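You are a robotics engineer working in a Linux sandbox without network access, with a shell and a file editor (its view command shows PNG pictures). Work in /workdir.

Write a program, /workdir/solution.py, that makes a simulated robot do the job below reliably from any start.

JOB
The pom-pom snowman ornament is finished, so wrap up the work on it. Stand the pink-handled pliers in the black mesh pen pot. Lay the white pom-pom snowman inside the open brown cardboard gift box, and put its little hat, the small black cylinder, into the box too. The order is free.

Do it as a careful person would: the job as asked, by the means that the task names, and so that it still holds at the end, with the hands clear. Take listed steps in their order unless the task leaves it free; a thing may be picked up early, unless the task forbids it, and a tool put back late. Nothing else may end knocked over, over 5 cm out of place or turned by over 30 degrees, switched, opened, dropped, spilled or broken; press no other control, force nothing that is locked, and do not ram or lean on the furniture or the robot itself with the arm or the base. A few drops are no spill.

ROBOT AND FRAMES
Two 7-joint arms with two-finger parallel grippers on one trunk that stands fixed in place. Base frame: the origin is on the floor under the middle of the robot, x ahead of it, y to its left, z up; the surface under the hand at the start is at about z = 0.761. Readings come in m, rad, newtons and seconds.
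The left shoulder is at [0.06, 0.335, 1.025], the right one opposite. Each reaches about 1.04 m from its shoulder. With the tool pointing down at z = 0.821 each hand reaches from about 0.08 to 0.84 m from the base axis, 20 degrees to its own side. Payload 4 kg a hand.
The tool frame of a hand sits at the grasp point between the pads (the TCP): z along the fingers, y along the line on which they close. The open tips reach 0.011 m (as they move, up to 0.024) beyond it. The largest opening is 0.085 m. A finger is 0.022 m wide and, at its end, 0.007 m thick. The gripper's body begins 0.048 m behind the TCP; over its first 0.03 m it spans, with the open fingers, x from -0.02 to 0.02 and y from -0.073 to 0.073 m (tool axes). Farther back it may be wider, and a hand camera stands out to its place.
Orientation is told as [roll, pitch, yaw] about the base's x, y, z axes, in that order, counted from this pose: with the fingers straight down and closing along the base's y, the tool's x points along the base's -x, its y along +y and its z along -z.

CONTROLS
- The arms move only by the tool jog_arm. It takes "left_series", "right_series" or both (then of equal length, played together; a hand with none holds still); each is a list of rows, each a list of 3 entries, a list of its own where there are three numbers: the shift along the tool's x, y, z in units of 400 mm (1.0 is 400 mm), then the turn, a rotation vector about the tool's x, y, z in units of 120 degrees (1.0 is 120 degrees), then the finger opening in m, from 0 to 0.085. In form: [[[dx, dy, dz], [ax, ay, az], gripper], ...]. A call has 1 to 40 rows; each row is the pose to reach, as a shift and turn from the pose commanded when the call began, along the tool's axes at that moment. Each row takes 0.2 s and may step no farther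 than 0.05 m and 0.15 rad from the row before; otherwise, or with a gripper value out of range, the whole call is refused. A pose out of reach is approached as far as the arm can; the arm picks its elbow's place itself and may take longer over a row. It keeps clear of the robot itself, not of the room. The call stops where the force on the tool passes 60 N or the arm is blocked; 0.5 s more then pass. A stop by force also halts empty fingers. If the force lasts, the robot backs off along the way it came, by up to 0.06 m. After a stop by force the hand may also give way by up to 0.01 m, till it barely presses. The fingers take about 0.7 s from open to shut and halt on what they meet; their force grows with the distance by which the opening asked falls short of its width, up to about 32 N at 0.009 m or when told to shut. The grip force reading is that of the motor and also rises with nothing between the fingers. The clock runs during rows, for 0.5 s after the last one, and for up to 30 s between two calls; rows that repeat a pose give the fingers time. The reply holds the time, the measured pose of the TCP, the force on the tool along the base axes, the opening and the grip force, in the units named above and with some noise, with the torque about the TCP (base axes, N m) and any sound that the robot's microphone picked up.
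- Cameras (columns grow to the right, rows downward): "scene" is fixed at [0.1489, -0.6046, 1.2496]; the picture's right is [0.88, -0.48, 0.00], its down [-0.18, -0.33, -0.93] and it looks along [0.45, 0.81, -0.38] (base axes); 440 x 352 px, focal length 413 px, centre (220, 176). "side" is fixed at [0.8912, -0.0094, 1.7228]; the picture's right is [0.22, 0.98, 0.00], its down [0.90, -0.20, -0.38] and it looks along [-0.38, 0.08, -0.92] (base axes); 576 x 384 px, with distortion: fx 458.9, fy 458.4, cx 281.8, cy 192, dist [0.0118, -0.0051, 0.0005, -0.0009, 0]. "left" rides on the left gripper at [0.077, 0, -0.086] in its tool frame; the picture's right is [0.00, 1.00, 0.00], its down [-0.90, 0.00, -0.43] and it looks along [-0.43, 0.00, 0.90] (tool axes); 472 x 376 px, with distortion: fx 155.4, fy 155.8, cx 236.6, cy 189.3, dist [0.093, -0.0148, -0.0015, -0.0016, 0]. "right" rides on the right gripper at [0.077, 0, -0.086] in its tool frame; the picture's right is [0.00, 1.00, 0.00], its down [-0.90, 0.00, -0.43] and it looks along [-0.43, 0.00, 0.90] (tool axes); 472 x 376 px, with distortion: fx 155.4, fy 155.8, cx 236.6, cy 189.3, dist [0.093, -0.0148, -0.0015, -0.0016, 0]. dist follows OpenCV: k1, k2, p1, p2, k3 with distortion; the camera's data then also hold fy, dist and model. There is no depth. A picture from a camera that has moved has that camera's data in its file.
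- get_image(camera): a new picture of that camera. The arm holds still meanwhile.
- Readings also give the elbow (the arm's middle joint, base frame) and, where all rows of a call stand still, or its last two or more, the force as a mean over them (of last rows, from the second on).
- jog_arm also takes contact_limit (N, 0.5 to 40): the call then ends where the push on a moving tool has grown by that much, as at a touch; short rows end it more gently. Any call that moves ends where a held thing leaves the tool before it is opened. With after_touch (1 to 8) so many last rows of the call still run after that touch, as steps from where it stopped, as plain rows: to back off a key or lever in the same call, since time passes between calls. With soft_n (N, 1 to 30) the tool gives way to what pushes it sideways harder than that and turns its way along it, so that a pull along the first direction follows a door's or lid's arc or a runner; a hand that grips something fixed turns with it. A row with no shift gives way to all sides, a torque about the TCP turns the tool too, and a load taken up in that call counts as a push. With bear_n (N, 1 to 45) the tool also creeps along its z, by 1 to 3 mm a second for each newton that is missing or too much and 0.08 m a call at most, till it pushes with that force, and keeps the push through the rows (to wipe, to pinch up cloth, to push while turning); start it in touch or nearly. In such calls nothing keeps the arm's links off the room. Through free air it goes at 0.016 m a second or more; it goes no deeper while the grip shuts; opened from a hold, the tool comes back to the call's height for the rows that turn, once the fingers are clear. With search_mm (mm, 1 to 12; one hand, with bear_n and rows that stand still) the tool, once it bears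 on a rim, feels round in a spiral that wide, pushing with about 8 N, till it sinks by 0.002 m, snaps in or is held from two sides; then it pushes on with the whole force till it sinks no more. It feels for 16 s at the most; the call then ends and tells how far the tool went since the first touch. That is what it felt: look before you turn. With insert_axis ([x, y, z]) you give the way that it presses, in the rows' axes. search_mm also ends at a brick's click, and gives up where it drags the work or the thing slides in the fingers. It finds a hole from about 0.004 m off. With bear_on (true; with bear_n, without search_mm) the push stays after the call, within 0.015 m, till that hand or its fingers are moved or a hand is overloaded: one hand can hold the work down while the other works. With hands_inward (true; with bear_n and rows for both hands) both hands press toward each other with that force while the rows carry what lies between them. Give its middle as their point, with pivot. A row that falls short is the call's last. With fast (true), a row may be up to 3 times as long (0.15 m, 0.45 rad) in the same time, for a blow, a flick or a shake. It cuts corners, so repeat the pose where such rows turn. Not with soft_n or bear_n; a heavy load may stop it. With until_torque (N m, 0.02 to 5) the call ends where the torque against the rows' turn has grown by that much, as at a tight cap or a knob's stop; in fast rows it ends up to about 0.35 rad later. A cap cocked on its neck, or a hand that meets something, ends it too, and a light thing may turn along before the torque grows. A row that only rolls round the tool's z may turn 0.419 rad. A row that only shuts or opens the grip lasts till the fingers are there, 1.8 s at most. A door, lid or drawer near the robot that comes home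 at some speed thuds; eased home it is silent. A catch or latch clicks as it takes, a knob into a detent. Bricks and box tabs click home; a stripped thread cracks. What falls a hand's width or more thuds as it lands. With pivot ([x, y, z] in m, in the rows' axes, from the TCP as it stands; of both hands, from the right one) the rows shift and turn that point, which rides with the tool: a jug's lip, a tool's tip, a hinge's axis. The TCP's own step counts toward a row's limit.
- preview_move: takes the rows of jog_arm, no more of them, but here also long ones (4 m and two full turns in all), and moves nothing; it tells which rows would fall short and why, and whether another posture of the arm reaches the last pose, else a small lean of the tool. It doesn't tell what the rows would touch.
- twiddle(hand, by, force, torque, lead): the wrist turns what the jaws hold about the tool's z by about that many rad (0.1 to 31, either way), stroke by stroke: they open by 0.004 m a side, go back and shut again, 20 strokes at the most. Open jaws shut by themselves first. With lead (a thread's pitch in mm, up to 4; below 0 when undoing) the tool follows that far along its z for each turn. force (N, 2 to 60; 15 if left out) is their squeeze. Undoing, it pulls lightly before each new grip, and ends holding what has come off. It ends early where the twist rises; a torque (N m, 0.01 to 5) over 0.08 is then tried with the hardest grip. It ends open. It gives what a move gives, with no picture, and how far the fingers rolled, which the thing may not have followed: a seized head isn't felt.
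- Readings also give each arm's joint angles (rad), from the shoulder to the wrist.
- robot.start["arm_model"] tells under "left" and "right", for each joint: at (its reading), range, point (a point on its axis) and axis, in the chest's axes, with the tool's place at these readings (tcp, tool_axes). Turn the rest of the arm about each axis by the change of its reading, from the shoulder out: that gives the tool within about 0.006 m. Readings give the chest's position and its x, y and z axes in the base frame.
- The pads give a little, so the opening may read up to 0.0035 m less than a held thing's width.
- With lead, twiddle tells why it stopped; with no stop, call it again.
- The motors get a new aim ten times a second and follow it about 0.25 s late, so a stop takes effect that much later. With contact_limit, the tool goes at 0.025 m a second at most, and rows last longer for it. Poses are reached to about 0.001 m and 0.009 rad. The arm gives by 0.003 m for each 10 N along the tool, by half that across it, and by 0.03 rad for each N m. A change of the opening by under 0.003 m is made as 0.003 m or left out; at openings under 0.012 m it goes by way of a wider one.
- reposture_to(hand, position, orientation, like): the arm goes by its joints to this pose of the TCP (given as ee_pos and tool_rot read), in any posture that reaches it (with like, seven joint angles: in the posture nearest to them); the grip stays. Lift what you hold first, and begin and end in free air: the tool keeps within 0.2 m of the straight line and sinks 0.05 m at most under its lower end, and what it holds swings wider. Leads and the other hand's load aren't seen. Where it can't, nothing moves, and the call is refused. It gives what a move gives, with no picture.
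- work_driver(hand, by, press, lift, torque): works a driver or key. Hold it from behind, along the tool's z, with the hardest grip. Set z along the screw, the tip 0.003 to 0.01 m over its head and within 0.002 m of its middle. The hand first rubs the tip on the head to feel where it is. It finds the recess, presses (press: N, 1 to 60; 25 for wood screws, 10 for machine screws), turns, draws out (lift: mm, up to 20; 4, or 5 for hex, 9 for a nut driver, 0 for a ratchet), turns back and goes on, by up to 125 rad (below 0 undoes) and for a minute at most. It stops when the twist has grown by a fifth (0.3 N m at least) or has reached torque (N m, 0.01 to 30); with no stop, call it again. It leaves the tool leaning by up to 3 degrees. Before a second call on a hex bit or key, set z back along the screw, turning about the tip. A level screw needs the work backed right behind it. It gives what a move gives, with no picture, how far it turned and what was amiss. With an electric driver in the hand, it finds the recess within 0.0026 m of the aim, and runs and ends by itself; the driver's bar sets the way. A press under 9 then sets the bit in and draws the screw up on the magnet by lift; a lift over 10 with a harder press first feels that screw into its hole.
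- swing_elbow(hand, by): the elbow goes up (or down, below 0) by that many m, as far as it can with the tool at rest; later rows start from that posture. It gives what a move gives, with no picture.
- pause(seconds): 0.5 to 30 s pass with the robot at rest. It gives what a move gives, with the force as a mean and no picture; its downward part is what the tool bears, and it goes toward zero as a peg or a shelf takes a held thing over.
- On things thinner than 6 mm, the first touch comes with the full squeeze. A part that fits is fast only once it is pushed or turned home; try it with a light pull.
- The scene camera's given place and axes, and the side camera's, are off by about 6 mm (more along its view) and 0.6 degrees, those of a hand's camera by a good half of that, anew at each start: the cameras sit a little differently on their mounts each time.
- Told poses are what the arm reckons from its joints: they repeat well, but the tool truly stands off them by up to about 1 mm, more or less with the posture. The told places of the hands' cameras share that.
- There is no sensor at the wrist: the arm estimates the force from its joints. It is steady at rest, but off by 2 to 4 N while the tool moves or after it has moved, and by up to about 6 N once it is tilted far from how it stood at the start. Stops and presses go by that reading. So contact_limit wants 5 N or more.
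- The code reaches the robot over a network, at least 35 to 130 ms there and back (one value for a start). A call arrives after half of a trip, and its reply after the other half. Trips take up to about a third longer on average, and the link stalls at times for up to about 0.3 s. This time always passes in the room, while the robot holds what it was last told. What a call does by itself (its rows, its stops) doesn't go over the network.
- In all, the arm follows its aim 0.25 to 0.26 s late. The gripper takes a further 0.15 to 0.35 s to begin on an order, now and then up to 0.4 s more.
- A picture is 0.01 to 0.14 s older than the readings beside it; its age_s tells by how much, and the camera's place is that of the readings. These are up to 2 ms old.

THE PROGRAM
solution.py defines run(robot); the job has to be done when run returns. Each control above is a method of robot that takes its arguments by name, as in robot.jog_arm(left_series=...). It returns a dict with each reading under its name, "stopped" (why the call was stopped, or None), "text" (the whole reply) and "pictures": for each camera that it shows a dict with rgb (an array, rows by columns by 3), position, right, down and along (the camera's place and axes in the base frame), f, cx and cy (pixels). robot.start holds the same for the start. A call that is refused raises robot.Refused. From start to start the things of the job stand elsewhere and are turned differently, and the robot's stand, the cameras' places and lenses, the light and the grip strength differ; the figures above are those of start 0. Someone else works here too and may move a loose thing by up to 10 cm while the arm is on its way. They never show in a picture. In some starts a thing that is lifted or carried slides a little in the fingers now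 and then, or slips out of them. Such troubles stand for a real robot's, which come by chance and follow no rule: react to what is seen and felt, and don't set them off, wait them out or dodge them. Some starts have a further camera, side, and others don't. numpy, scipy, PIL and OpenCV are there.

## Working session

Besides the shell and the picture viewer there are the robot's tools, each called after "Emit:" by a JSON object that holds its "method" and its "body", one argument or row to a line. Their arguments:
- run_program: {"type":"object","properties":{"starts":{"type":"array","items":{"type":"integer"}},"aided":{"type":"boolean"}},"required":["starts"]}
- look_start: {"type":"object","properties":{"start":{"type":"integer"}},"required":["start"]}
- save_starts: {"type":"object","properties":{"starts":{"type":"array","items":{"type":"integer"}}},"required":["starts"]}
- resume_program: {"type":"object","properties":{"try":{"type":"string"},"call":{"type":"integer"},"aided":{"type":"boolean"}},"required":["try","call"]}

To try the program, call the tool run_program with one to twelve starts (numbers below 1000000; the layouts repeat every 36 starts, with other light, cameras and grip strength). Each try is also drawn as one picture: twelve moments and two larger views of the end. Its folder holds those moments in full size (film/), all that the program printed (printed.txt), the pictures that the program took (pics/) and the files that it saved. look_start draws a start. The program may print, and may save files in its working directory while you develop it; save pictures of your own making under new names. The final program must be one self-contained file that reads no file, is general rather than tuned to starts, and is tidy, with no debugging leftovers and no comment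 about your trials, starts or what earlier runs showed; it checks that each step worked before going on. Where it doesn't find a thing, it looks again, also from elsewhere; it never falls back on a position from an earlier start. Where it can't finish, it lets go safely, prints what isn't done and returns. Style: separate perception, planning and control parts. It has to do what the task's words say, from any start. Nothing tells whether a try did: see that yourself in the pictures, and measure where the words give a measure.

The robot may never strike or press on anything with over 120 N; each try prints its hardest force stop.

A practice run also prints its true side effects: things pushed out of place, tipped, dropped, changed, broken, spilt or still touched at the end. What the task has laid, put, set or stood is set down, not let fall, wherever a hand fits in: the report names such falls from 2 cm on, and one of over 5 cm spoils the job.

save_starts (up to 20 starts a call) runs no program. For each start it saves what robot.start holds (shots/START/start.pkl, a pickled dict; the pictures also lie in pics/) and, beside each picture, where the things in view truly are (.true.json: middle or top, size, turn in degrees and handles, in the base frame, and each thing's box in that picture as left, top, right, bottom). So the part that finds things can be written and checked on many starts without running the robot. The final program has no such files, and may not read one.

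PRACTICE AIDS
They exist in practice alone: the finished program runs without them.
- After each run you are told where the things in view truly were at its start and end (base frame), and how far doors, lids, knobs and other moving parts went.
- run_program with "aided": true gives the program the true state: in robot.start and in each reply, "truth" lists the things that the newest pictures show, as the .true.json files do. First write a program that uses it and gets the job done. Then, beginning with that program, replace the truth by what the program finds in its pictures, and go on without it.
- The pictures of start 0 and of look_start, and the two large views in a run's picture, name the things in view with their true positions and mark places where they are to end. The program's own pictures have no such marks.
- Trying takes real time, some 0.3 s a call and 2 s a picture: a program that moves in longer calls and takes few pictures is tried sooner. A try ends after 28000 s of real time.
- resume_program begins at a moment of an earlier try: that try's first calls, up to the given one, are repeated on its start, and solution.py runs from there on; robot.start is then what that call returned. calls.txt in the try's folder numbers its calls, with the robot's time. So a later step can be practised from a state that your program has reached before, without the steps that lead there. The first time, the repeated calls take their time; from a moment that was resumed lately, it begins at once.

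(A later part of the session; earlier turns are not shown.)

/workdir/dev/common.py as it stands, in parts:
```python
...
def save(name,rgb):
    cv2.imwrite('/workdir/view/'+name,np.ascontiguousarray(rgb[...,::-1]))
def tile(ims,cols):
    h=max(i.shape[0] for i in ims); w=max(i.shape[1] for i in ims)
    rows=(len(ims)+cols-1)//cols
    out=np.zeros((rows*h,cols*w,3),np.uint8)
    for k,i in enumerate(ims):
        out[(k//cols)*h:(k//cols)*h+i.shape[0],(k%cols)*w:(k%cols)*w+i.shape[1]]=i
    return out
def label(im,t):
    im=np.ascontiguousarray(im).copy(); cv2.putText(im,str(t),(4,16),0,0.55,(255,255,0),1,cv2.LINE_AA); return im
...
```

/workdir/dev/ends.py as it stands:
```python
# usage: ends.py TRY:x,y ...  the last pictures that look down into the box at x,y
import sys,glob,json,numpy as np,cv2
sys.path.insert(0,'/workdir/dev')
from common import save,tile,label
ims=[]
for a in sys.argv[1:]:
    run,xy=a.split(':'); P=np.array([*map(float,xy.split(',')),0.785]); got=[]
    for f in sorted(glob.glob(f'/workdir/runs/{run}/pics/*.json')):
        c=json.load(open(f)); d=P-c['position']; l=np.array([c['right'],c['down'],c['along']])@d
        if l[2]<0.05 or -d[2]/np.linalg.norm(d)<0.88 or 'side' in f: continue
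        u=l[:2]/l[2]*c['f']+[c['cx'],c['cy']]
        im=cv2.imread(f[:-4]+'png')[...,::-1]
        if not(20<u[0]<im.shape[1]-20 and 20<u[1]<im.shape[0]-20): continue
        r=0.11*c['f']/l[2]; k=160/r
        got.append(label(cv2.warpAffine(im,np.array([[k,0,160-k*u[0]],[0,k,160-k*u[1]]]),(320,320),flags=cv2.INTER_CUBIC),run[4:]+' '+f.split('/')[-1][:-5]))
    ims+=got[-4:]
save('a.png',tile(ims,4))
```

View /workdir/view/a.png

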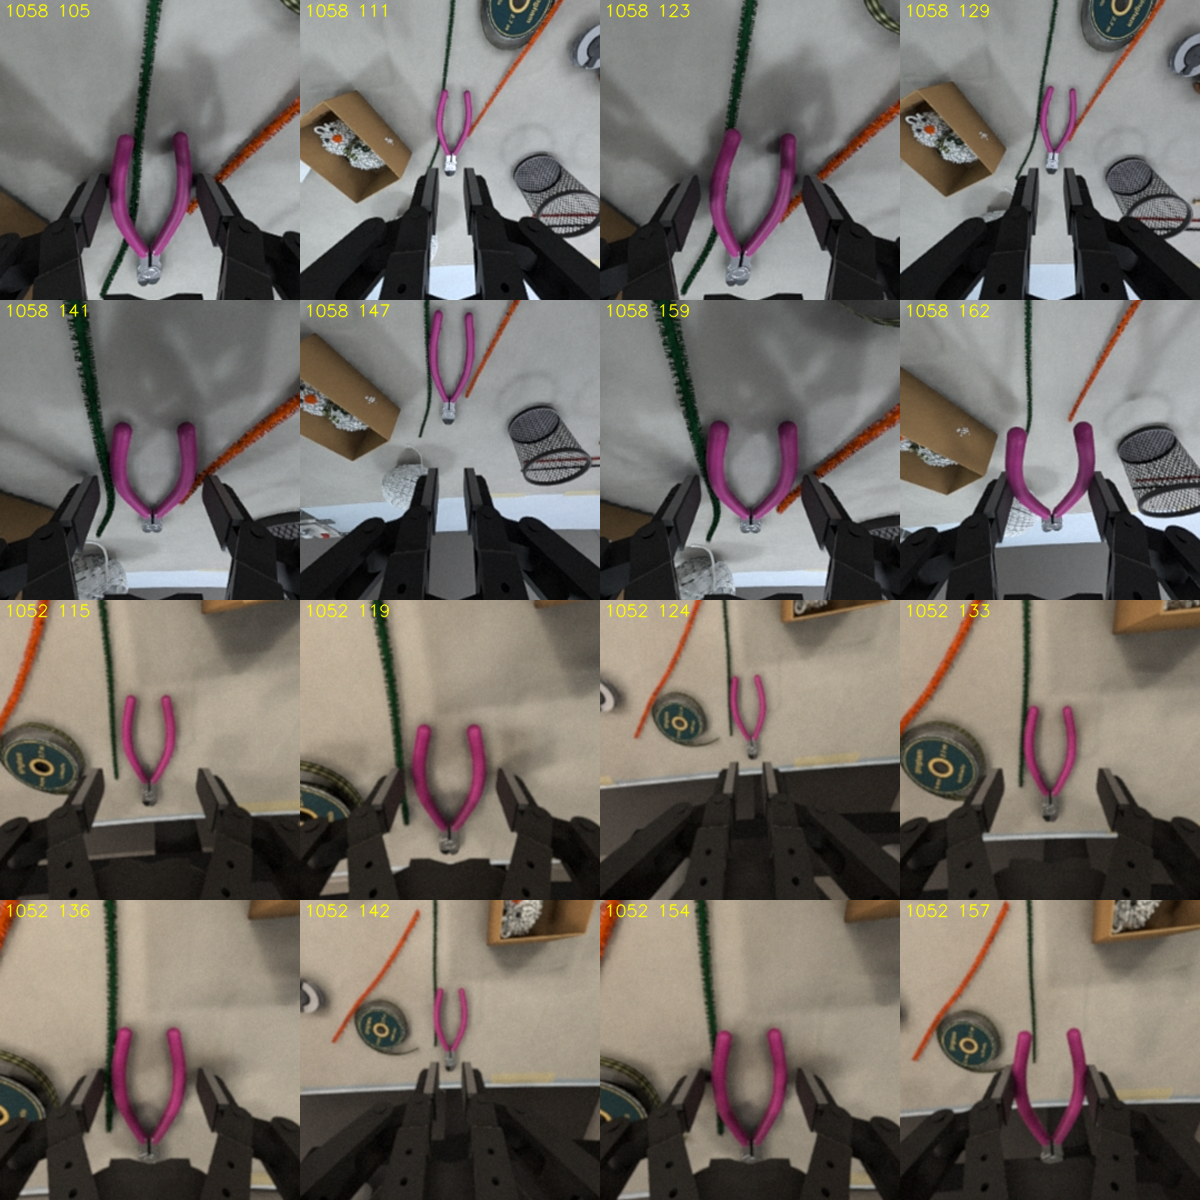

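Emit:
{"method": "run_program", "body": {
  "starts": [1080,1083,1086,1089,1092,1095,1098,1101,1104,1107,1110,1113],
  "aided": false
}}

```text
start 1080: the program ran to its end; ended at 172 s after 116 calls; force stops 0; side effects: none; picture: runs/050_start1080/film.png
truly, at the start (base frame, m): cutting pliers middle [0.525, 0.028, 0.766], turned -154.0 degrees; pen pot middle [0.819, 0.206, 0.81], turned 174.0 degrees; pom-pom snowman middle [0.635, -0.128, 0.784]; gift box top [0.69, -0.01, 0.765], turned 0.0 degrees; toy hat crown middle [0.489, -0.158, 0.772], turned -150.0 degrees; gift box middle [0.69, -0.01, 0.796], turned 0.0 degrees; glue gun middle [0.656, -0.208, 0.81], turned 48.0 degrees; glue gun trigger middle [0.647, -0.219, 0.791], turned to -0.0 degrees (shut 0.0, open 16.0); checked ribbon middle [0.507, 0.197, 0.766], its own corners [[0.498, 0.223, 0.763], [0.475, 0.145, 0.761], [0.476, 0.145, 0.77], [0.498, 0.223, 0.772]], 36% lying open; ribbon spool middle [0.514, 0.2, 0.767], turned -24.0 degrees; pliers handle middle [0.515, 0.047, 0.766], turned to -0.0 degrees (shut 0.0, open 38.0); wire stand middle [0.68, -0.182, 0.767], turned to -0.0 degrees (shut 0.0, open 100.0); pipe cleaner middle [0.579, 0.205, 0.763]; grey second winding arch middle [0.563, 0.287, 0.769], turned to 0.0 degrees (shut 0.0, open 120.0); pom-pom maker middle [0.569, 0.3, 0.771], turned -15.0 degrees; grey first winding arch middle [0.574, 0.312, 0.769], turned to -0.0 degrees (shut 0.0, open 120.0)
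truly, at the end (base frame, m): cutting pliers middle [0.836, 0.194, 0.842], turned -178.0 degrees; pen pot middle [0.819, 0.206, 0.81], turned 175.0 degrees; pom-pom snowman middle [0.689, -0.01, 0.789]; toy hat crown middle [0.707, 0.012, 0.776], turned 94.0 degrees; gift box middle [0.69, -0.01, 0.796], turned 0.0 degrees
truly, parts that move: glue gun trigger turns from 0 (shut) to 16 (open) degrees: -0 at the start, -0 to -0 on the way, -0 at the end; pliers handle turns from 0 (shut) to 38 (open) degrees: -0 at the start, -0 to -0 on the way, 0 at the end; wire stand turns from 0 (shut) to 100 (open) degrees: -0 at the start, -0 to -0 on the way, -0 at the end; grey second winding arch turns from 0 (shut) to 120 (open) degrees: 0 at the start, 0 to 0 on the way, 0 at the end; grey first winding arch turns from 0 (shut) to 120 (open) degrees: -0 at the start, -0 to -0 on the way, -0 at the end; brown second winding arch turns from 0 (shut) to 120 (open) degrees: -0 at the start, -0 to -0 on the way, -0 at the end; brown first winding arch turns from 0 (shut) to 120 (open) degrees: 0 at the start, 0 to 0 on the way, 0 at the end; heat switch slides from 0 (shut) to 5 (open) mm: -0 at the start, -0 to -0 on the way, -0 at the end
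Done: the hat into the box.
Done: the snowman into the box.
Done: the pliers into the pot.

start 1083: the program ran to its end; ended at 225 s after 148 calls; force stops 0; side effects: none; picture: runs/050_start1083/film.png
truly, at the start (base frame, m): cutting pliers middle [0.503, 0.083, 0.766], turned 165.0 degrees; pen pot middle [0.773, 0.26, 0.81], turned -16.0 degrees; pom-pom snowman middle [0.635, -0.128, 0.784]; gift box top [0.482, -0.051, 0.765], turned 128.0 degrees; toy hat crown middle [0.446, -0.244, 0.772], turned 123.0 degrees; gift box middle [0.482, -0.051, 0.796], turned 128.0 degrees; checked ribbon middle [0.507, 0.197, 0.766], its own corners [[0.498, 0.223, 0.763], [0.475, 0.145, 0.761], [0.476, 0.145, 0.77], [0.498, 0.223, 0.772]], 36% lying open; ribbon spool middle [0.514, 0.2, 0.767], turned -24.0 degrees; pliers handle middle [0.508, 0.104, 0.766], turned to -0.0 degrees (shut 0.0, open 38.0); grey second winding arch middle [0.563, 0.287, 0.769], turned to 0.0 degrees (shut 0.0, open 120.0); pipe cleaner middle [0.579, 0.205, 0.763]; pom-pom maker middle [0.569, 0.3, 0.771], turned -15.0 degrees; glue gun middle [0.656, -0.208, 0.81], turned 48.0 degrees; grey first winding arch middle [0.574, 0.312, 0.769], turned to -0.0 degrees (shut 0.0, open 120.0); glue gun trigger middle [0.646, -0.219, 0.791], turned to -0.0 degrees (shut 0.0, open 16.0); brown second winding arch middle [0.576, 0.343, 0.769], turned to -0.0 degrees (shut 0.0, open 120.0)
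truly, at the end (base frame, m): cutting pliers middle [0.793, 0.25, 0.843], turned -176.0 degrees; pen pot middle [0.773, 0.26, 0.81], turned -16.0 degrees; pom-pom snowman middle [0.484, -0.052, 0.789]; gift box top [0.482, -0.051, 0.765], turned 128.0 degrees; toy hat crown middle [0.456, -0.055, 0.776], turned 100.0 degrees; gift box middle [0.482, -0.051, 0.796], turned 128.0 degrees
truly, parts that move: pliers handle turns from 0 (shut) to 38 (open) degrees: -0 at the start, -0 to 0.7 on the way, 0 at the end; grey second winding arch turns from 0 (shut) to 120 (open) degrees: 0 at the start, 0 to 0 on the way, 0 at the end; grey first winding arch turns from 0 (shut) to 120 (open) degrees: -0 at the start, -0 to -0 on the way, -0 at the end; glue gun trigger turns from 0 (shut) to 16 (open) degrees: -0 at the start, -0 to -0 on the way, -0 at the end; brown second winding arch turns from 0 (shut) to 120 (open) degrees: -0 at the start, -0 to -0 on the way, -0 at the end; brown first winding arch turns from 0 (shut) to 120 (open) degrees: 0 at the start, 0 to 0 on the way, 0 at the end; heat switch slides from 0 (shut) to 5 (open) mm: -0 at the start, -0 to -0 on the way, -0 at the end; wire stand turns from 0 (shut) to 100 (open) degrees: -0 at the start, -0 to -0 on the way, -0 at the end
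Setback with the pliers: the left hand did not get through (stopped in row 6 (left hand): the held thing left the tool; the commanded pose is now the measured one).
Setback with the pliers: the left hand did not get through (stopped in row 3 (left hand): the held thing left the tool; the commanded pose is now the measured one).
Done: the hat into the box.
Done: the snowman into the box.
Done: the pliers into the pot.

start 1086: the program ran to its end; ended at 176 s after 116 calls; force stops 0; side effects: none; picture: runs/050_start1086/film.png
truly, at the start (base frame, m): cutting pliers middle [0.591, 0.196, 0.766], turned 48.0 degrees; pen pot middle [0.943, 0.1, 0.81], turned 162.0 degrees; pom-pom snowman middle [0.606, -0.08, 0.784]; gift box top [0.731, -0.052, 0.765], turned -23.0 degrees; toy hat crown middle [0.512, 0.119, 0.772], turned 135.0 degrees; gift box middle [0.731, -0.052, 0.796], turned -23.0 degrees; glue gun middle [0.564, -0.152, 0.81], turned 3.0 degrees; glue gun trigger middle [0.55, -0.152, 0.791], turned to -0.0 degrees (shut 0.0, open 16.0); wire stand middle [0.6, -0.15, 0.767], turned to -0.0 degrees (shut 0.0, open 100.0); drip tile middle [0.643, -0.159, 0.763], turned -87.0 degrees
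truly, at the end (base frame, m): cutting pliers middle [0.959, 0.088, 0.842], turned 168.0 degrees; pen pot middle [0.943, 0.1, 0.81], turned 162.0 degrees; pom-pom snowman middle [0.73, -0.052, 0.789]; toy hat crown middle [0.754, -0.034, 0.776], turned 109.0 degrees; gift box middle [0.731, -0.052, 0.796], turned -23.0 degrees
truly, parts that move: glue gun trigger turns from 0 (shut) to 16 (open) degrees: -0 at the start, -0 to -0 on the way, -0 at the end; wire stand turns from 0 (shut) to 100 (open) degrees: -0 at the start, -0 to -0 on the way, -0 at the end; pliers handle turns from 0 (shut) to 38 (open) degrees: -0 at the start, -0 to 1 on the way, 1 at the end; grey second winding arch turns from 0 (shut) to 120 (open) degrees: 0 at the start, 0 to 0 on the way, 0 at the end; grey first winding arch turns from 0 (shut) to 120 (open) degrees: -0 at the start, -0 to -0 on the way, -0 at the end; heat switch slides from 0 (shut) to 5 (open) mm: -0 at the start, -0 to -0 on the way, -0 at the end; brown first winding arch turns from 0 (shut) to 120 (open) degrees: 0 at the start, 0 to 0 on the way, 0 at the end; brown second winding arch turns from 0 (shut) to 120 (open) degrees: -0 at the start, -0 to -0 on the way, -0 at the end
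Done: the hat into the box.
Done: the snowman into the box.
Done: the pliers into the pot.

start 1089: the program ran to its end; ended at 173 s after 116 calls; force stops 0; side effects: none; picture: runs/050_start1089/film.png
truly, at the start (base frame, m): cutting pliers middle [0.567, 0.106, 0.766], turned 130.0 degrees; pen pot middle [0.868, 0.011, 0.81], turned 138.0 degrees; pom-pom snowman middle [0.536, -0.151, 0.784]; gift box top [0.684, -0.117, 0.765], turned -42.0 degrees; toy hat crown middle [0.346, -0.026, 0.772], turned -63.0 degrees; gift box middle [0.684, -0.117, 0.796], turned -42.0 degrees; glue gun middle [0.494, -0.222, 0.81], turned 3.0 degrees; glue gun trigger middle [0.479, -0.223, 0.791], turned to -0.0 degrees (shut 0.0, open 16.0); drip tile middle [0.572, -0.23, 0.763], turned -87.0 degrees
truly, at the end (base frame, m): cutting pliers middle [0.882, -0.004, 0.842], turned 148.0 degrees; pen pot middle [0.868, 0.011, 0.81], turned 138.0 degrees; pom-pom snowman middle [0.685, -0.12, 0.789]; toy hat crown middle [0.708, -0.107, 0.776], turned -67.0 degrees; gift box middle [0.684, -0.117, 0.796], turned -42.0 degrees
truly, parts that move: glue gun trigger turns from 0 (shut) to 16 (open) degrees: -0 at the start, -0 to -0 on the way, -0 at the end; pliers handle turns from 0 (shut) to 38 (open) degrees: -0 at the start, -0 to -0 on the way, 0 at the end; grey second winding arch turns from 0 (shut) to 120 (open) degrees: 0 at the start, 0 to 0 on the way, 0 at the end; grey first winding arch turns from 0 (shut) to 120 (open) degrees: -0 at the start, -0 to -0 on the way, -0 at the end; brown second winding arch turns from 0 (shut) to 120 (open) degrees: -0 at the start, -0 to -0 on the way, -0 at the end; wire stand turns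 from 0 (shut) to 100 (open) degrees: -0 at the start, -0 to -0 on the way, -0 at the end; heat switch slides from 0 (shut) to 5 (open) mm: -0 at the start, -0 to -0 on the way, -0 at the end; brown first winding arch turns from 0 (shut) to 120 (open) degrees: 0 at the start, 0 to 0 on the way, 0 at the end
Done: the hat into the box.
Done: the snowman into the box.
Done: the pliers into the pot.

start 1092: the program ran to its end; ended at 206 s after 132 calls; force stops 0; side effects: none; picture: runs/050_start1092/film.png
truly, at the start (base frame, m): cutting pliers middle [0.625, 0.25, 0.766], turned 46.0 degrees; pen pot middle [0.897, -0.019, 0.81], turned -139.0 degrees; pom-pom snowman middle [0.536, -0.151, 0.784]; gift box top [0.656, -0.136, 0.765], turned 122.0 degrees; toy hat crown middle [0.493, -0.043, 0.772], turned -158.0 degrees; gift box middle [0.656, -0.136, 0.796], turned 122.0 degrees; glue gun middle [0.494, -0.222, 0.81], turned 3.0 degrees; glue gun trigger middle [0.479, -0.223, 0.791], turned to -0.0 degrees (shut 0.0, open 16.0); wire stand middle [0.529, -0.221, 0.767], turned to -0.0 degrees (shut 0.0, open 100.0); drip tile middle [0.572, -0.23, 0.763], turned -87.0 degrees
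truly, at the end (base frame, m): cutting pliers middle [0.905, -0.031, 0.835], turned -173.0 degrees; pen pot middle [0.897, -0.019, 0.81], turned -138.0 degrees; pom-pom snowman middle [0.646, -0.127, 0.792]; gift box top [0.655, -0.136, 0.765], turned 122.0 degrees; toy hat crown middle [0.684, -0.136, 0.776], turned -124.0 degrees; gift box middle [0.655, -0.136, 0.796], turned 122.0 degrees
truly, parts that move: glue gun trigger turns from 0 (shut) to 16 (open) degrees: -0 at the start, -0 to -0 on the way, -0 at the end; wire stand turns from 0 (shut) to 100 (open) degrees: -0 at the start, -0 to -0 on the way, -0 at the end; pliers handle turns from 0 (shut) to 38 (open) degrees: -0 at the start, -0 to 0.2 on the way, -0 at the end; grey second winding arch turns from 0 (shut) to 120 (open) degrees: 0 at the start, 0 to 0 on the way, 0 at the end; grey first winding arch turns from 0 (shut) to 120 (open) degrees: -0 at the start, -0 to -0 on the way, -0 at the end; brown second winding arch turns from 0 (shut) to 120 (open) degrees: -0 at the start, -0 to -0 on the way, -0 at the end; heat switch slides from 0 (shut) to 5 (open) mm: -0 at the start, -0 to -0 on the way, -0 at the end; brown first winding arch turns from 0 (shut) to 120 (open) degrees: 0 at the start, 0 to 0 on the way, 0 at the end
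Setback with the pliers: the left hand did not get through (stopped in row 3 (left hand): the held thing left the tool; the commanded pose is now the measured one).
Done: the hat into the box.
Done: the snowman into the box.
Done: the pliers into the pot.

start 1095: the program ran to its end; ended at 187 s after 118 calls; force stops 0; side effects: none; picture: runs/050_start1095/film.png
truly, at the start (base frame, m): cutting pliers middle [0.605, 0.14, 0.766], turned 122.0 degrees; pen pot middle [0.882, 0.05, 0.81], turned 12.0 degrees; pom-pom snowman middle [0.571, -0.115, 0.784]; gift box top [0.693, -0.071, 0.765], turned -45.0 degrees; toy hat crown middle [0.469, -0.039, 0.772], turned -38.0 degrees; gift box middle [0.693, -0.071, 0.796], turned -45.0 degrees; glue gun middle [0.529, -0.187, 0.81], turned 3.0 degrees; glue gun trigger middle [0.514, -0.188, 0.791], turned to -0.0 degrees (shut 0.0, open 16.0); wire stand middle [0.565, -0.185, 0.767], turned to -0.0 degrees (shut 0.0, open 100.0); drip tile middle [0.607, -0.195, 0.763], turned -87.0 degrees; pliers handle middle [0.623, 0.152, 0.766], turned to -0.0 degrees (shut 0.0, open 38.0)
truly, at the end (base frame, m): cutting pliers middle [0.897, 0.036, 0.842], turned 165.0 degrees; pen pot middle [0.882, 0.05, 0.81], turned 12.0 degrees; pom-pom snowman middle [0.702, -0.081, 0.789]; gift box top [0.693, -0.071, 0.765], turned -45.0 degrees; toy hat crown middle [0.699, -0.046, 0.776], turned 7.0 degrees; gift box middle [0.693, -0.071, 0.796], turned -45.0 degrees
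truly, parts that move: glue gun trigger turns from 0 (shut) to 16 (open) degrees: -0 at the start, -0 to -0 on the way, -0 at the end; wire stand turns from 0 (shut) to 100 (open) degrees: -0 at the start, -0 to -0 on the way, -0 at the end; pliers handle turns from 0 (shut) to 38 (open) degrees: -0 at the start, -0 to -0 on the way, 0 at the end; grey second winding arch turns from 0 (shut) to 120 (open) degrees: 0 at the start, 0 to 0 on the way, 0 at the end; grey first winding arch turns from 0 (shut) to 120 (open) degrees: -0 at the start, -0 to -0 on the way, -0 at the end; brown second winding arch turns from 0 (shut) to 120 (open) degrees: -0 at the start, -0 to -0 on the way, -0 at the end; heat switch slides from 0 (shut) to 5 (open) mm: -0 at the start, -0 to -0 on the way, -0 at the end; brown first winding arch turns from 0 (shut) to 120 (open) degrees: 0 at the start, 0 to 0 on the way, 0 at the end
Done: the hat into the box.
Done: the snowman into the box.
Done: the pliers into the pot.

start 1098: the program ran to its end; ended at 261 s after 154 calls; force stops 0; side effects: none; picture: runs/050_start1098/film.png
truly, at the start (base frame, m): cutting pliers middle [0.775, 0.248, 0.766], turned -140.0 degrees; pen pot middle [0.998, -0.049, 0.81], turned 96.0 degrees; pom-pom snowman middle [0.642, -0.186, 0.784]; gift box top [0.732, -0.147, 0.766], turned 154.0 degrees; toy hat crown middle [0.53, -0.079, 0.772], turned -112.0 degrees; gift box middle [0.732, -0.147, 0.797], turned 154.0 degrees; glue gun middle [0.6, -0.258, 0.81], turned 3.0 degrees; drip tile middle [0.678, -0.265, 0.763], turned -87.0 degrees
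truly, at the end (base frame, m): cutting pliers middle [1.018, -0.051, 0.842], turned -167.0 degrees; pen pot middle [0.998, -0.049, 0.81], turned 96.0 degrees; pom-pom snowman middle [0.744, -0.154, 0.798]; gift box top [0.733, -0.146, 0.766], turned 154.0 degrees; toy hat crown middle [0.757, -0.128, 0.777], turned 120.0 degrees; gift box middle [0.733, -0.147, 0.797], turned 154.0 degrees
truly, parts that move: pliers handle turns from 0 (shut) to 38 (open) degrees: 0 at the start, 0 to 0.7 on the way, 0.7 at the end; grey second winding arch turns from 0 (shut) to 120 (open) degrees: 0 at the start, 0 to 0 on the way, 0 at the end; glue gun trigger turns from 0 (shut) to 16 (open) degrees: -0 at the start, -0 to -0 on the way, -0 at the end; heat switch slides from 0 (shut) to 5 (open) mm: -0 at the start, -0 to -0 on the way, -0 at the end; wire stand turns from 0 (shut) to 100 (open) degrees: -0 at the start, -0 to -0 on the way, -0 at the end; grey first winding arch turns from 0 (shut) to 120 (open) degrees: -0 at the start, -0 to -0 on the way, -0 at the end; brown second winding arch turns from 0 (shut) to 120 (open) degrees: -0 at the start, -0 to -0 on the way, -0 at the end; brown first winding arch turns from 0 (shut) to 120 (open) degrees: 0 at the start, 0 to 0 on the way, 0 at the end
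Setback with the hat: the cameras show the hat out of place.
Setback with the pliers: the pliers had to be moved to a better place first.
Done: the hat into the box.
Done: the snowman into the box.
Done: the pliers into the pot.

start 1101: the program ran to its end; ended at 152 s after 108 calls; force stops 0; side effects: none; picture: runs/050_start1101/film.png
truly, at the start (base frame, m): cutting pliers middle [0.448, 0.572, 0.766], turned -12.0 degrees; pen pot middle [0.708, 0.763, 0.81], turned -12.0 degrees; pom-pom snowman middle [0.535, 0.372, 0.784]; gift box top [0.734, 0.336, 0.765], turned -59.0 degrees; toy hat crown middle [0.45, 0.352, 0.772], turned -150.0 degrees; gift box middle [0.734, 0.336, 0.796], turned -59.0 degrees; pliers handle middle [0.445, 0.551, 0.766], turned to -0.0 degrees (shut 0.0, open 38.0); checked ribbon middle [0.407, 0.697, 0.766], its own corners [[0.398, 0.723, 0.763], [0.375, 0.645, 0.761], [0.376, 0.645, 0.77], [0.398, 0.723, 0.772]], 36% lying open; ribbon spool middle [0.414, 0.7, 0.767], turned -24.0 degrees; pipe cleaner middle [0.526, 0.6, 0.763]; pipe cleaner middle [0.479, 0.705, 0.763]; glue gun trigger middle [0.547, 0.281, 0.791], turned to -0.0 degrees (shut 0.0, open 16.0); glue gun middle [0.556, 0.292, 0.81], turned 48.0 degrees; grey second winding arch middle [0.464, 0.787, 0.769], turned to 0.0 degrees (shut 0.0, open 120.0); pom-pom maker middle [0.469, 0.8, 0.771], turned -15.0 degrees; grey first winding arch middle [0.474, 0.812, 0.769], turned to -0.0 degrees (shut 0.0, open 120.0)
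truly, at the end (base frame, m): cutting pliers middle [0.728, 0.768, 0.843], turned -140.0 degrees; pen pot middle [0.708, 0.763, 0.81], turned -12.0 degrees; pom-pom snowman middle [0.728, 0.342, 0.792]; gift box top [0.734, 0.336, 0.765], turned -59.0 degrees; toy hat crown middle [0.765, 0.332, 0.776], turned -151.0 degrees; gift box middle [0.734, 0.336, 0.796], turned -59.0 degrees
truly, parts that move: pliers handle turns from 0 (shut) to 38 (open) degrees: -0 at the start, -0 to -0 on the way, 0 at the end; glue gun trigger turns from 0 (shut) to 16 (open) degrees: -0 at the start, -0 to -0 on the way, -0 at the end; grey second winding arch turns from 0 (shut) to 120 (open) degrees: 0 at the start, 0 to 0 on the way, 0 at the end; grey first winding arch turns from 0 (shut) to 120 (open) degrees: -0 at the start, -0 to -0 on the way, -0 at the end; brown second winding arch turns from 0 (shut) to 120 (open) degrees: -0 at the start, -0 to -0 on the way, -0 at the end; heat switch slides from 0 (shut) to 5 (open) mm: -0 at the start, -0 to -0 on the way, -0 at the end; wire stand turns from 0 (shut) to 100 (open) degrees: -0 at the start, -0 to -0 on the way, -0 at the end; brown first winding arch turns from 0 (shut) to 120 (open) degrees: 0 at the start, 0 to 0 on the way, 0 at the end
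Done: the hat into the box.
Done: the snowman into the box.
Done: the pliers into the pot.

start 1104: the program ran to its end; ended at 182 s after 116 calls; force stops 0; side effects: none; picture: runs/050_start1104/film.png
truly, at the start (base frame, m): cutting pliers middle [0.464, -0.049, 0.766], turned -52.0 degrees; pen pot middle [0.749, 0.217, 0.81], turned 129.0 degrees; pom-pom snowman middle [0.585, -0.178, 0.784]; gift box top [0.64, -0.06, 0.765], turned 0.0 degrees; toy hat crown middle [0.363, 0.105, 0.772], turned -22.0 degrees; gift box middle [0.64, -0.06, 0.796], turned 0.0 degrees; ribbon spool middle [0.464, 0.15, 0.767], turned -24.0 degrees; checked ribbon middle [0.457, 0.147, 0.766], its own corners [[0.448, 0.173, 0.763], [0.425, 0.095, 0.761], [0.426, 0.095, 0.77], [0.448, 0.173, 0.772]], 36% lying open; pipe cleaner middle [0.529, 0.155, 0.763]; grey second winding arch middle [0.513, 0.237, 0.769], turned to 0.0 degrees (shut 0.0, open 120.0); pom-pom maker middle [0.519, 0.25, 0.771], turned -15.0 degrees; glue gun middle [0.606, -0.258, 0.81], turned 48.0 degrees; grey first winding arch middle [0.524, 0.262, 0.769], turned to -0.0 degrees (shut 0.0, open 120.0); glue gun trigger middle [0.597, -0.269, 0.791], turned to -0.0 degrees (shut 0.0, open 16.0); pliers handle middle [0.447, -0.063, 0.766], turned to -0.0 degrees (shut 0.0, open 38.0); pipe cleaner middle [0.576, 0.05, 0.763]
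truly, at the end (base frame, m): cutting pliers middle [0.769, 0.222, 0.843], turned -136.0 degrees; pen pot middle [0.749, 0.217, 0.81], turned 129.0 degrees; pom-pom snowman middle [0.63, -0.063, 0.793]; gift box top [0.64, -0.059, 0.765], turned 0.0 degrees; toy hat crown middle [0.627, -0.032, 0.776], turned -53.0 degrees; gift box middle [0.64, -0.059, 0.796], turned 0.0 degrees
truly, parts that move: grey second winding arch turns from 0 (shut) to 120 (open) degrees: 0 at the start, 0 to 0 on the way, 0 at the end; grey first winding arch turns from 0 (shut) to 120 (open) degrees: -0 at the start, -0 to -0 on the way, -0 at the end; glue gun trigger turns from 0 (shut) to 16 (open) degrees: -0 at the start, -0 to -0 on the way, -0 at the end; pliers handle turns from 0 (shut) to 38 (open) degrees: -0 at the start, -0 to -0 on the way, 0 at the end; brown second winding arch turns from 0 (shut) to 120 (open) degrees: -0 at the start, -0 to -0 on the way, -0 at the end; brown first winding arch turns from 0 (shut) to 120 (open) degrees: 0 at the start, 0 to 0 on the way, 0 at the end; wire stand turns from 0 (shut) to 100 (open) degrees: -0 at the start, -0 to -0 on the way, -0 at the end; heat switch slides from 0 (shut) to 5 (open) mm: -0 at the start, -0 to -0 on the way, -0 at the end
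Done: the hat into the box.
Done: the snowman into the box.
Done: the pliers into the pot.

start 1107: the program ran to its end; ended at 170 s after 121 calls; force stops 0; side effects: none; picture: runs/050_start1107/film.png
truly, at the start (base frame, m): cutting pliers middle [0.455, 0.566, 0.766], turned 179.0 degrees; pen pot middle [0.748, 0.723, 0.81], turned 6.0 degrees; pom-pom snowman middle [0.585, 0.372, 0.784]; gift box top [0.64, 0.49, 0.765], turned 0.0 degrees; toy hat crown middle [0.472, 0.212, 0.772], turned -32.0 degrees; gift box middle [0.64, 0.49, 0.796], turned 0.0 degrees; pliers handle middle [0.454, 0.588, 0.766], turned to -0.0 degrees (shut 0.0, open 38.0); glue gun middle [0.606, 0.292, 0.81], turned 48.0 degrees; glue gun trigger middle [0.597, 0.281, 0.791], turned to -0.0 degrees (shut 0.0, open 16.0); pipe cleaner middle [0.576, 0.6, 0.763]; checked ribbon middle [0.457, 0.697, 0.766], its own corners [[0.448, 0.723, 0.763], [0.425, 0.645, 0.761], [0.426, 0.645, 0.77], [0.448, 0.723, 0.772]], 36% lying open; ribbon spool middle [0.464, 0.7, 0.767], turned -24.0 degrees; drip tile middle [0.667, 0.342, 0.763], turned -42.0 degrees; pipe cleaner middle [0.529, 0.705, 0.763]
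truly, at the end (base frame, m): cutting pliers middle [0.769, 0.724, 0.842], turned -156.0 degrees; pen pot middle [0.748, 0.723, 0.81], turned 6.0 degrees; pom-pom snowman middle [0.645, 0.489, 0.789]; gift box top [0.64, 0.49, 0.765], turned 0.0 degrees; toy hat crown middle [0.654, 0.515, 0.776], turned -117.0 degrees; gift box middle [0.64, 0.49, 0.796], turned 0.0 degrees
truly, parts that move: pliers handle turns from 0 (shut) to 38 (open) degrees: -0 at the start, -0 to -0 on the way, 0 at the end; glue gun trigger turns from 0 (shut) to 16 (open) degrees: -0 at the start, -0 to -0 on the way, -0 at the end; grey second winding arch turns from 0 (shut) to 120 (open) degrees: 0 at the start, 0 to 0 on the way, 0 at the end; grey first winding arch turns from 0 (shut) to 120 (open) degrees: -0 at the start, -0 to -0 on the way, -0 at the end; brown second winding arch turns from 0 (shut) to 120 (open) degrees: -0 at the start, -0 to -0 on the way, -0 at the end; wire stand turns from 0 (shut) to 100 (open) degrees: -0 at the start, -0 to -0 on the way, -0 at the end; heat switch slides from 0 (shut) to 5 (open) mm: -0 at the start, -0 to -0 on the way, -0 at the end; brown first winding arch turns from 0 (shut) to 120 (open) degrees: 0 at the start, 0 to 0 on the way, 0 at the end
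Setback with the hat: the cameras show the hat out of place.
Done: the hat into the box.
Done: the snowman into the box.
Done: the pliers into the pot.

start 1110: the program ran to its end; ended at 180 s after 116 calls; force stops 0; side effects: none; picture: runs/050_start1110/film.png
truly, at the start (base frame, m): cutting pliers middle [0.72, 0.172, 0.766], turned -108.0 degrees; pen pot middle [0.833, 0.177, 0.81], turned -12.0 degrees; pom-pom snowman middle [0.635, -0.128, 0.784]; gift box top [0.69, -0.01, 0.765], turned 0.0 degrees; toy hat crown middle [0.483, -0.094, 0.772], turned -4.0 degrees; gift box middle [0.69, -0.01, 0.796], turned 0.0 degrees; ribbon spool middle [0.514, 0.2, 0.767], turned -24.0 degrees; checked ribbon middle [0.507, 0.197, 0.766], its own corners [[0.498, 0.223, 0.763], [0.475, 0.145, 0.761], [0.476, 0.145, 0.77], [0.498, 0.223, 0.772]], 36% lying open; grey second winding arch middle [0.563, 0.287, 0.769], turned to 0.0 degrees (shut 0.0, open 120.0); pom-pom maker middle [0.569, 0.3, 0.771], turned -15.0 degrees; grey first winding arch middle [0.574, 0.312, 0.769], turned to -0.0 degrees (shut 0.0, open 120.0); pipe cleaner middle [0.579, 0.205, 0.763]; brown second winding arch middle [0.576, 0.343, 0.769], turned to -0.0 degrees (shut 0.0, open 120.0); pom-pom maker middle [0.592, 0.347, 0.771], turned -70.0 degrees; brown first winding arch middle [0.608, 0.35, 0.769], turned to 0.0 degrees (shut 0.0, open 120.0); pipe cleaner middle [0.626, 0.1, 0.763]
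truly, at the end (base frame, m): cutting pliers middle [0.85, 0.166, 0.842], turned 158.0 degrees; pen pot middle [0.833, 0.177, 0.81], turned -12.0 degrees; pom-pom snowman middle [0.693, -0.013, 0.789]; toy hat crown middle [0.704, 0.012, 0.776], turned -98.0 degrees; gift box middle [0.69, -0.01, 0.796], turned 0.0 degrees
truly, parts that move: grey second winding arch turns from 0 (shut) to 120 (open) degrees: 0 at the start, 0 to 0 on the way, 0 at the end; grey first winding arch turns from 0 (shut) to 120 (open) degrees: -0 at the start, -0 to -0 on the way, -0 at the end; brown second winding arch turns from 0 (shut) to 120 (open) degrees: -0 at the start, -0 to -0 on the way, -0 at the end; brown first winding arch turns from 0 (shut) to 120 (open) degrees: 0 at the start, 0 to 0 on the way, 0 at the end; pliers handle turns from 0 (shut) to 38 (open) degrees: -0 at the start, -0 to -0 on the way, 0 at the end; wire stand turns from 0 (shut) to 100 (open) degrees: -0 at the start, -0 to -0 on the way, -0 at the end; heat switch slides from 0 (shut) to 5 (open) mm: -0 at the start, -0 to -0 on the way, -0 at the end
Done: the hat into the box.
Done: the snowman into the box.
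Done: the pliers into the pot.

start 1113: the program ran to its end; ended at 179 s after 117 calls; force stops 0; side effects: none; picture: runs/050_start1113/film.png
truly, at the start (base frame, m): cutting pliers middle [0.852, -0.051, 0.769], turned 42.0 degrees; pen pot middle [0.993, -0.129, 0.81], turned -11.0 degrees; pom-pom snowman middle [0.606, -0.221, 0.784]; gift box top [0.728, -0.177, 0.765], turned -45.0 degrees; toy hat crown middle [0.509, -0.218, 0.772], turned 179.0 degrees; gift box middle [0.728, -0.177, 0.796], turned -45.0 degrees; glue gun middle [0.564, -0.293, 0.81], turned 3.0 degrees; glue gun trigger middle [0.55, -0.294, 0.791], turned to -0.0 degrees (shut 0.0, open 16.0); wire stand middle [0.6, -0.292, 0.767], turned to -0.0 degrees (shut 0.0, open 100.0); drip tile middle [0.643, -0.301, 0.763], turned -87.0 degrees; checked ribbon middle [0.745, 0.099, 0.766], its own corners [[0.757, 0.124, 0.763], [0.686, 0.085, 0.761], [0.686, 0.085, 0.77], [0.757, 0.124, 0.772]], 36% lying open; ribbon spool middle [0.753, 0.096, 0.767], turned -69.0 degrees; pipe cleaner middle [0.761, -0.053, 0.763]; pipe cleaner middle [0.802, 0.054, 0.763]; grey second winding arch middle [0.849, 0.123, 0.769], turned to 0.0 degrees (shut 0.0, open 120.0)
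truly, at the end (base frame, m): cutting pliers middle [1.006, -0.142, 0.842], turned 158.0 degrees; pen pot middle [0.993, -0.128, 0.81], turned -11.0 degrees; pom-pom snowman middle [0.724, -0.188, 0.789]; gift box top [0.728, -0.177, 0.765], turned -45.0 degrees; toy hat crown middle [0.734, -0.149, 0.776], turned 152.0 degrees; gift box middle [0.728, -0.177, 0.796], turned -45.0 degrees
truly, parts that move: glue gun trigger turns from 0 (shut) to 16 (open) degrees: -0 at the start, -0 to -0 on the way, -0 at the end; wire stand turns from 0 (shut) to 100 (open) degrees: -0 at the start, -0 to -0 on the way, -0 at the end; grey second winding arch turns from 0 (shut) to 120 (open) degrees: 0 at the start, 0 to 0 on the way, 0 at the end; grey first winding arch turns from 0 (shut) to 120 (open) degrees: -0 at the start, -0 to -0 on the way, -0 at the end; pliers handle turns from 0 (shut) to 38 (open) degrees: 0 at the start, 0 to 3.2 on the way, 3.2 at the end; heat switch slides from 0 (shut) to 5 (open) mm: -0 at the start, -0 to -0 on the way, -0 at the end; brown first winding arch turns from 0 (shut) to 120 (open) degrees: 0 at the start, 0 to 0 on the way, 0 at the end
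Done: the hat into the box.
Done: the snowman into the box.
Done: the pliers into the pot.
```

```bash
cd /workdir && cmp solution.py runs/049_start1058/solution.py && echo same && grep -nE "open\(|pickle|truth|imread|imwrite|np\.(load|save)|import (os|sys|time)|sleep|TODO|DEBUG|debug|trial|\bstart [0-9]|\brun [0-9]" solution.py; echo ---; grep -n "print(" solution.py; echo ---; grep -nE "#" solution.py | grep -v "# ====" | cut -c1-150
```

```text
same
---
1136:            known |= footprint(grid, carry(pose, np.r_[PLIERS_HEAD, PLIERS_JAWS] if name == "pliers" else kind.points))
1160:def footprint(grid, points):
1170:        np.maximum(heights, footprint(grid, part[part[:, 2] >= low]) * np.float32(high), out=heights)
1988:                print(f"Setback with the {name}: {setback}.")
1998:                print(f"Setback while clearing the hand: {setback}.")
2004:            print(f"Setback while surveying the table: {setback}.")
2010:            print(f"Setback while withdrawing the hand: {setback}.")
2012:            print(f"{'Done' if self.scene.is_stowed(name) else 'Not done'}: the {name} into the {container}.")
---
21:# Geometry
25:SAFE_Z = TABLE_Z + 0.120    # over everything that stands on the table
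31:BOX_SIZE = np.array([0.125, 0.085, 0.070])      # frame: middle of the underside, x lengthwise
33:POT_RADIUS, POT_HEIGHT, POT_FLOOR = 0.040, 0.098, 0.004     # frame: middle of the underside
34:HAT_RADIUS, HAT_HEIGHT = 0.0125, 0.022          # frame: its middle
35:BALL_CENTRES = np.array([[0, 0, 0], [0.046, 0, -0.005]])    # snowman: body, head
37:FLUFF = 0.003                                   # loose yarn around each ball
39:HANDLE_RADIUS = 0.0045                          # pliers' frame: tip of the jaws, handles along -x
192:    STRETCH = 0.728     # farthest comfortable distance from the shoulder to the wrist
272:# Perception
470:    PARTNERS = 12       # earlier views that each new one is compared with
471:    VIEWS = 24          # that are enough
560:    solid: list             # convex parts that a hand has to keep clear of
561:    rest: float             # height of its frame over what it lies on
563:    covers: tuple           # cues of what may stand in front of it
564:    enough: float = 0.5     # the least agreement at which it counts as found
565:    badge: float = 0.4      # how much of the agreement hangs on the second cue
566:    spread: float = 0.0     # the angle by which the pliers stand open
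567:    meshed: bool = False    # whether half-transparent walls join its parts
718:SLIDE, RISE, LOOSE = [0, 1, 5], [0, 1, 2, 5], [0, 1, 2, 3, 4, 5]    # of three shifts and three turns
871:    in_hand: np.ndarray     # its pose in the tool frame
872:    astray: bool = False    # whether the hand's camera last showed that it is not there
878:    MEMORY = 16         # views that a search draws on
879:    MOVED = 0.008       # a smaller shift is put down to the cameras
880:    ON_TABLE, ON_TOP = (0.0,), (0.012, 0.030, 0.050, 0.070)     # heights at which things are looked for
886:        self.kinds = dict(KINDS)                # the form that each thing is in
887:        self.since = dict.fromkeys(KINDS, 0)    # first view taken after each thing last moved
888:        self.first_views = []                   # of the table before anything on it was touched
890:        self.handled = set()                    # the things that have been in a hand
891:        self.cargo = {}                         # of a container that has moved: its old pose and what was in it
910:            if load.name == "pliers":   # a small turn in the hand takes their tip a long way
972:            return True     # it has been there all along
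978:        return outdone and not has_moved and agreement(other, views, rival) > merit - 0.12  # shade widens a hat
1033:                rank = merit * np.sqrt(openness(kind, near, pose))      # the shade in a gap looks black, too
1174:# Planning
1217:    widths: tuple               # the readings that go with a sound hold
1218:    drift: float = np.inf       # a change of the reading from which on the thing has shifted badly
1219:    makeshift: bool = False     # whether it serves only to move the thing to a better place on the table
1237:    in_hand: np.ndarray     # the thing's pose in the tool frame
1353:    FALL = 0.013        # the most that a thing may sink when it is let go
1423:    REACH = 1.0     # farther out, the shoulder hardly bears a level hand
1491:            continue    # shutting the pliers would clamp what stands between their handles
1554:# Control
1691:# The job
1694:SETBACKS = (Setback, ValueError, LookupError, cv2.error)    # an odd picture can upset the numerics, too
1701:    MIDDLE = np.array([0.65, 0.10, TABLE_Z])    # of the part of the table that the arms reach
1707:        self.arm = self.rig.arms["left"]    # the arm at work
1709:        self.grasp = None                   # how the load was taken
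1710:        self.origin = None                  # the tool pose at which it was taken
1711:        self.width = None                   # what the fingers read when they took it
1713:    # ---- moving about ----
1759:    # ---- looking ----
1822:    # ---- picking up ----
1874:    # ---- setting down ----
1927:            self.arm.move(raised(self.arm.pose, 0.04), step=0.004)  # slowly, so that the fingers draw no wool up
1950:        self.arm.grip(min(grip.release, grip.ready))    # what has crept up the fingers slides down between them
1954:    # ---- the whole ----
```

```bash
cd /workdir && ls runs/050_start1098/film && python dev/ends.py 050_start1098:0.733,-0.147 049_start1064:0.658,-0.106 && cp view/a.png view/box_ends.png && python - <<'E'
import sys,cv2,glob
sys.path.insert(0,'dev')
from common import save,tile,label
ims=[]
for d in sorted(glob.glob('runs/049_start*')+glob.glob('runs/050_start*')):
    im=cv2.imread(d+'/film.png')[...,::-1]
    ims.append(label(cv2.resize(im[400:600,995:1245].copy(),(300,240),interpolation=cv2.INTER_CUBIC),d[-4:]))
save('a.png',tile(ims,6))
E
grep -c "left the tool" runs/049_*/printed.txt runs/050_*/printed.txt | grep -v ":0"; grep -h Setback runs/049_*/printed.txt runs/050_*/printed.txt | cut -c1-70 | sort | uniq -c; grep -l "Not done" runs/049_*/printed.txt runs/050_*/printed.txt; cmp solution.py runs/050_start1113/solution.py && echo same && cp solution.py dev/solution_050.py
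```

```text
00_0s.png
01_22s.png
02_35s.png
03_62s.png
04_85s.png
05_96s.png
06_125s.png
07_147s.png
08_185s.png
09_230s.png
10_245s.png
11_261s.png
runs/049_start1052/printed.txt:2
runs/049_start1058/printed.txt:3
runs/050_start1083/printed.txt:2
runs/050_start1092/printed.txt:1
      4 Setback with the hat: the cameras show the hat out of place.
      8 Setback with the pliers: the left hand did not get through (stopped in
      1 Setback with the pliers: the pliers had to be moved to a better place 
same
```

View /workdir/view/a.png

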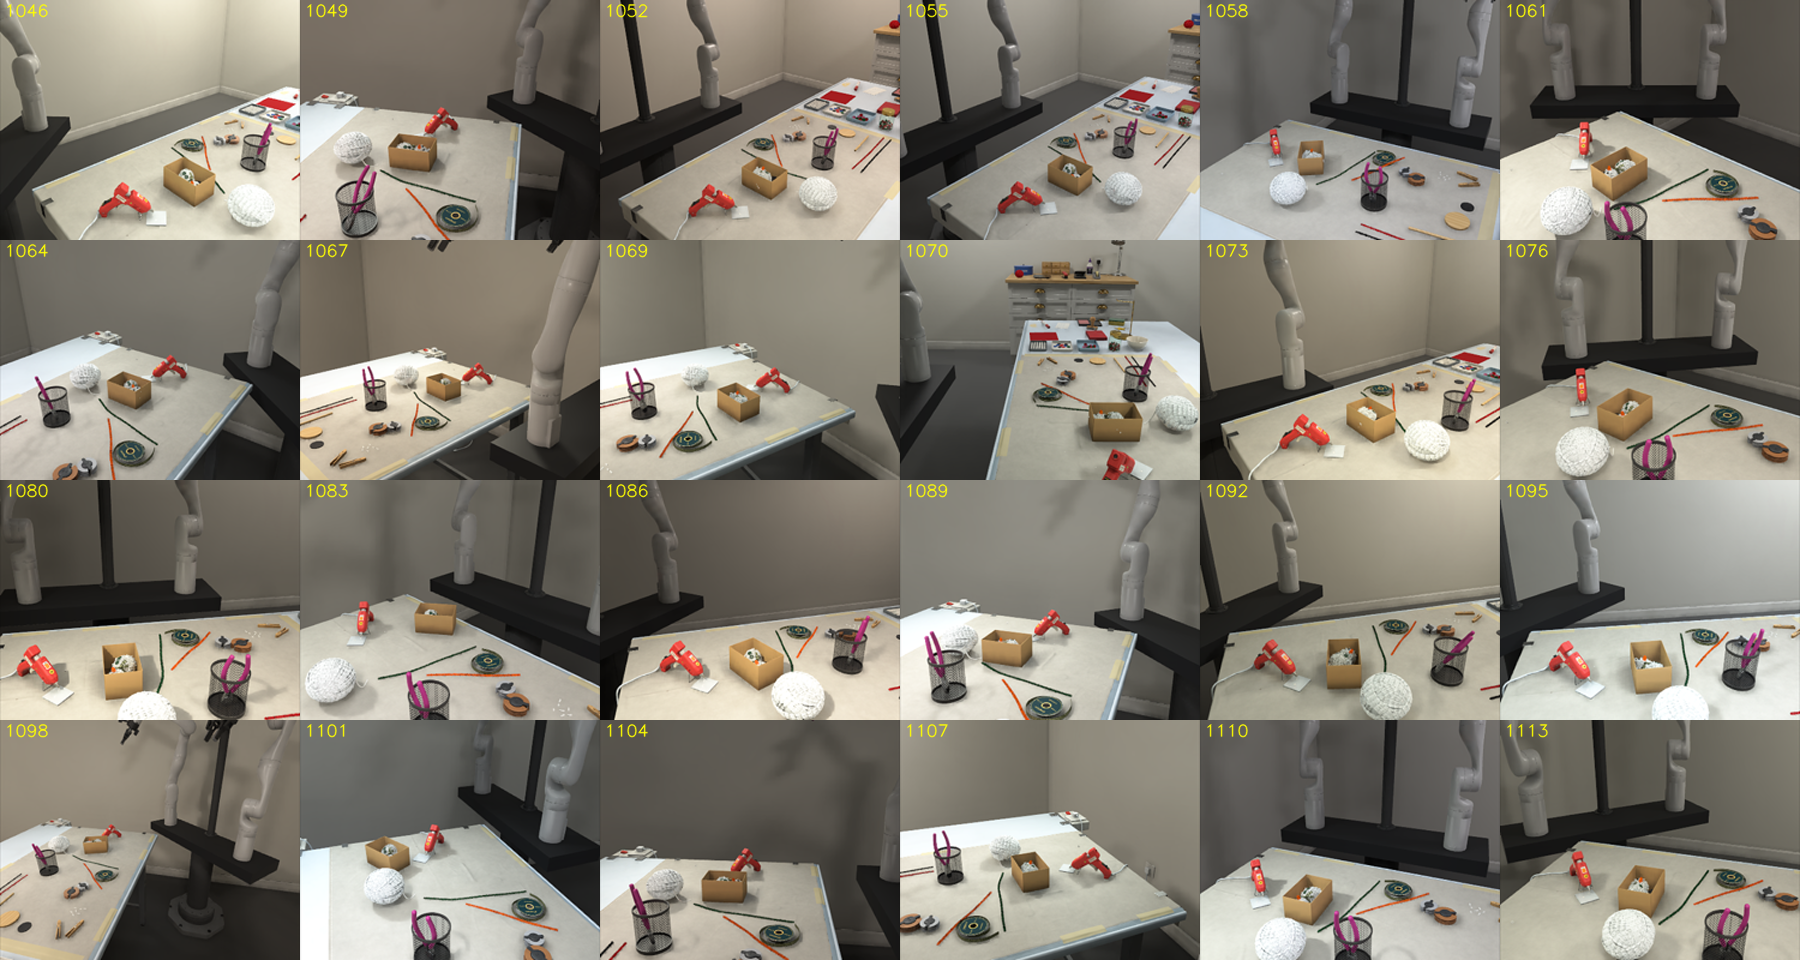

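View /workdir/view/box_ends.png

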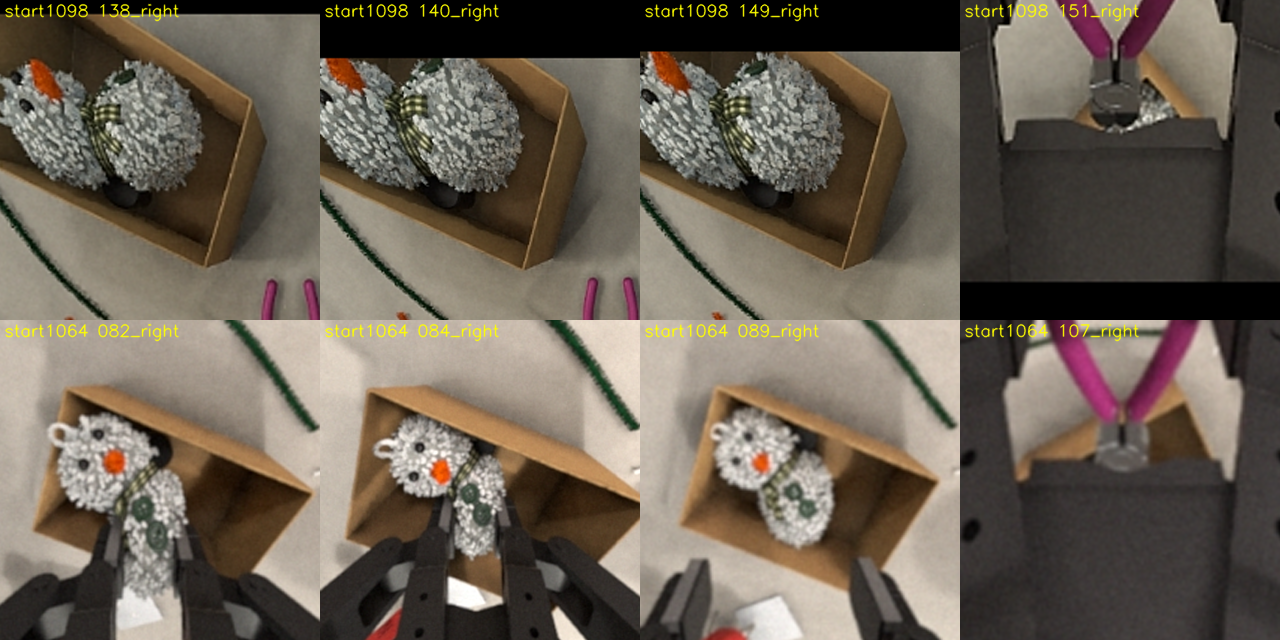

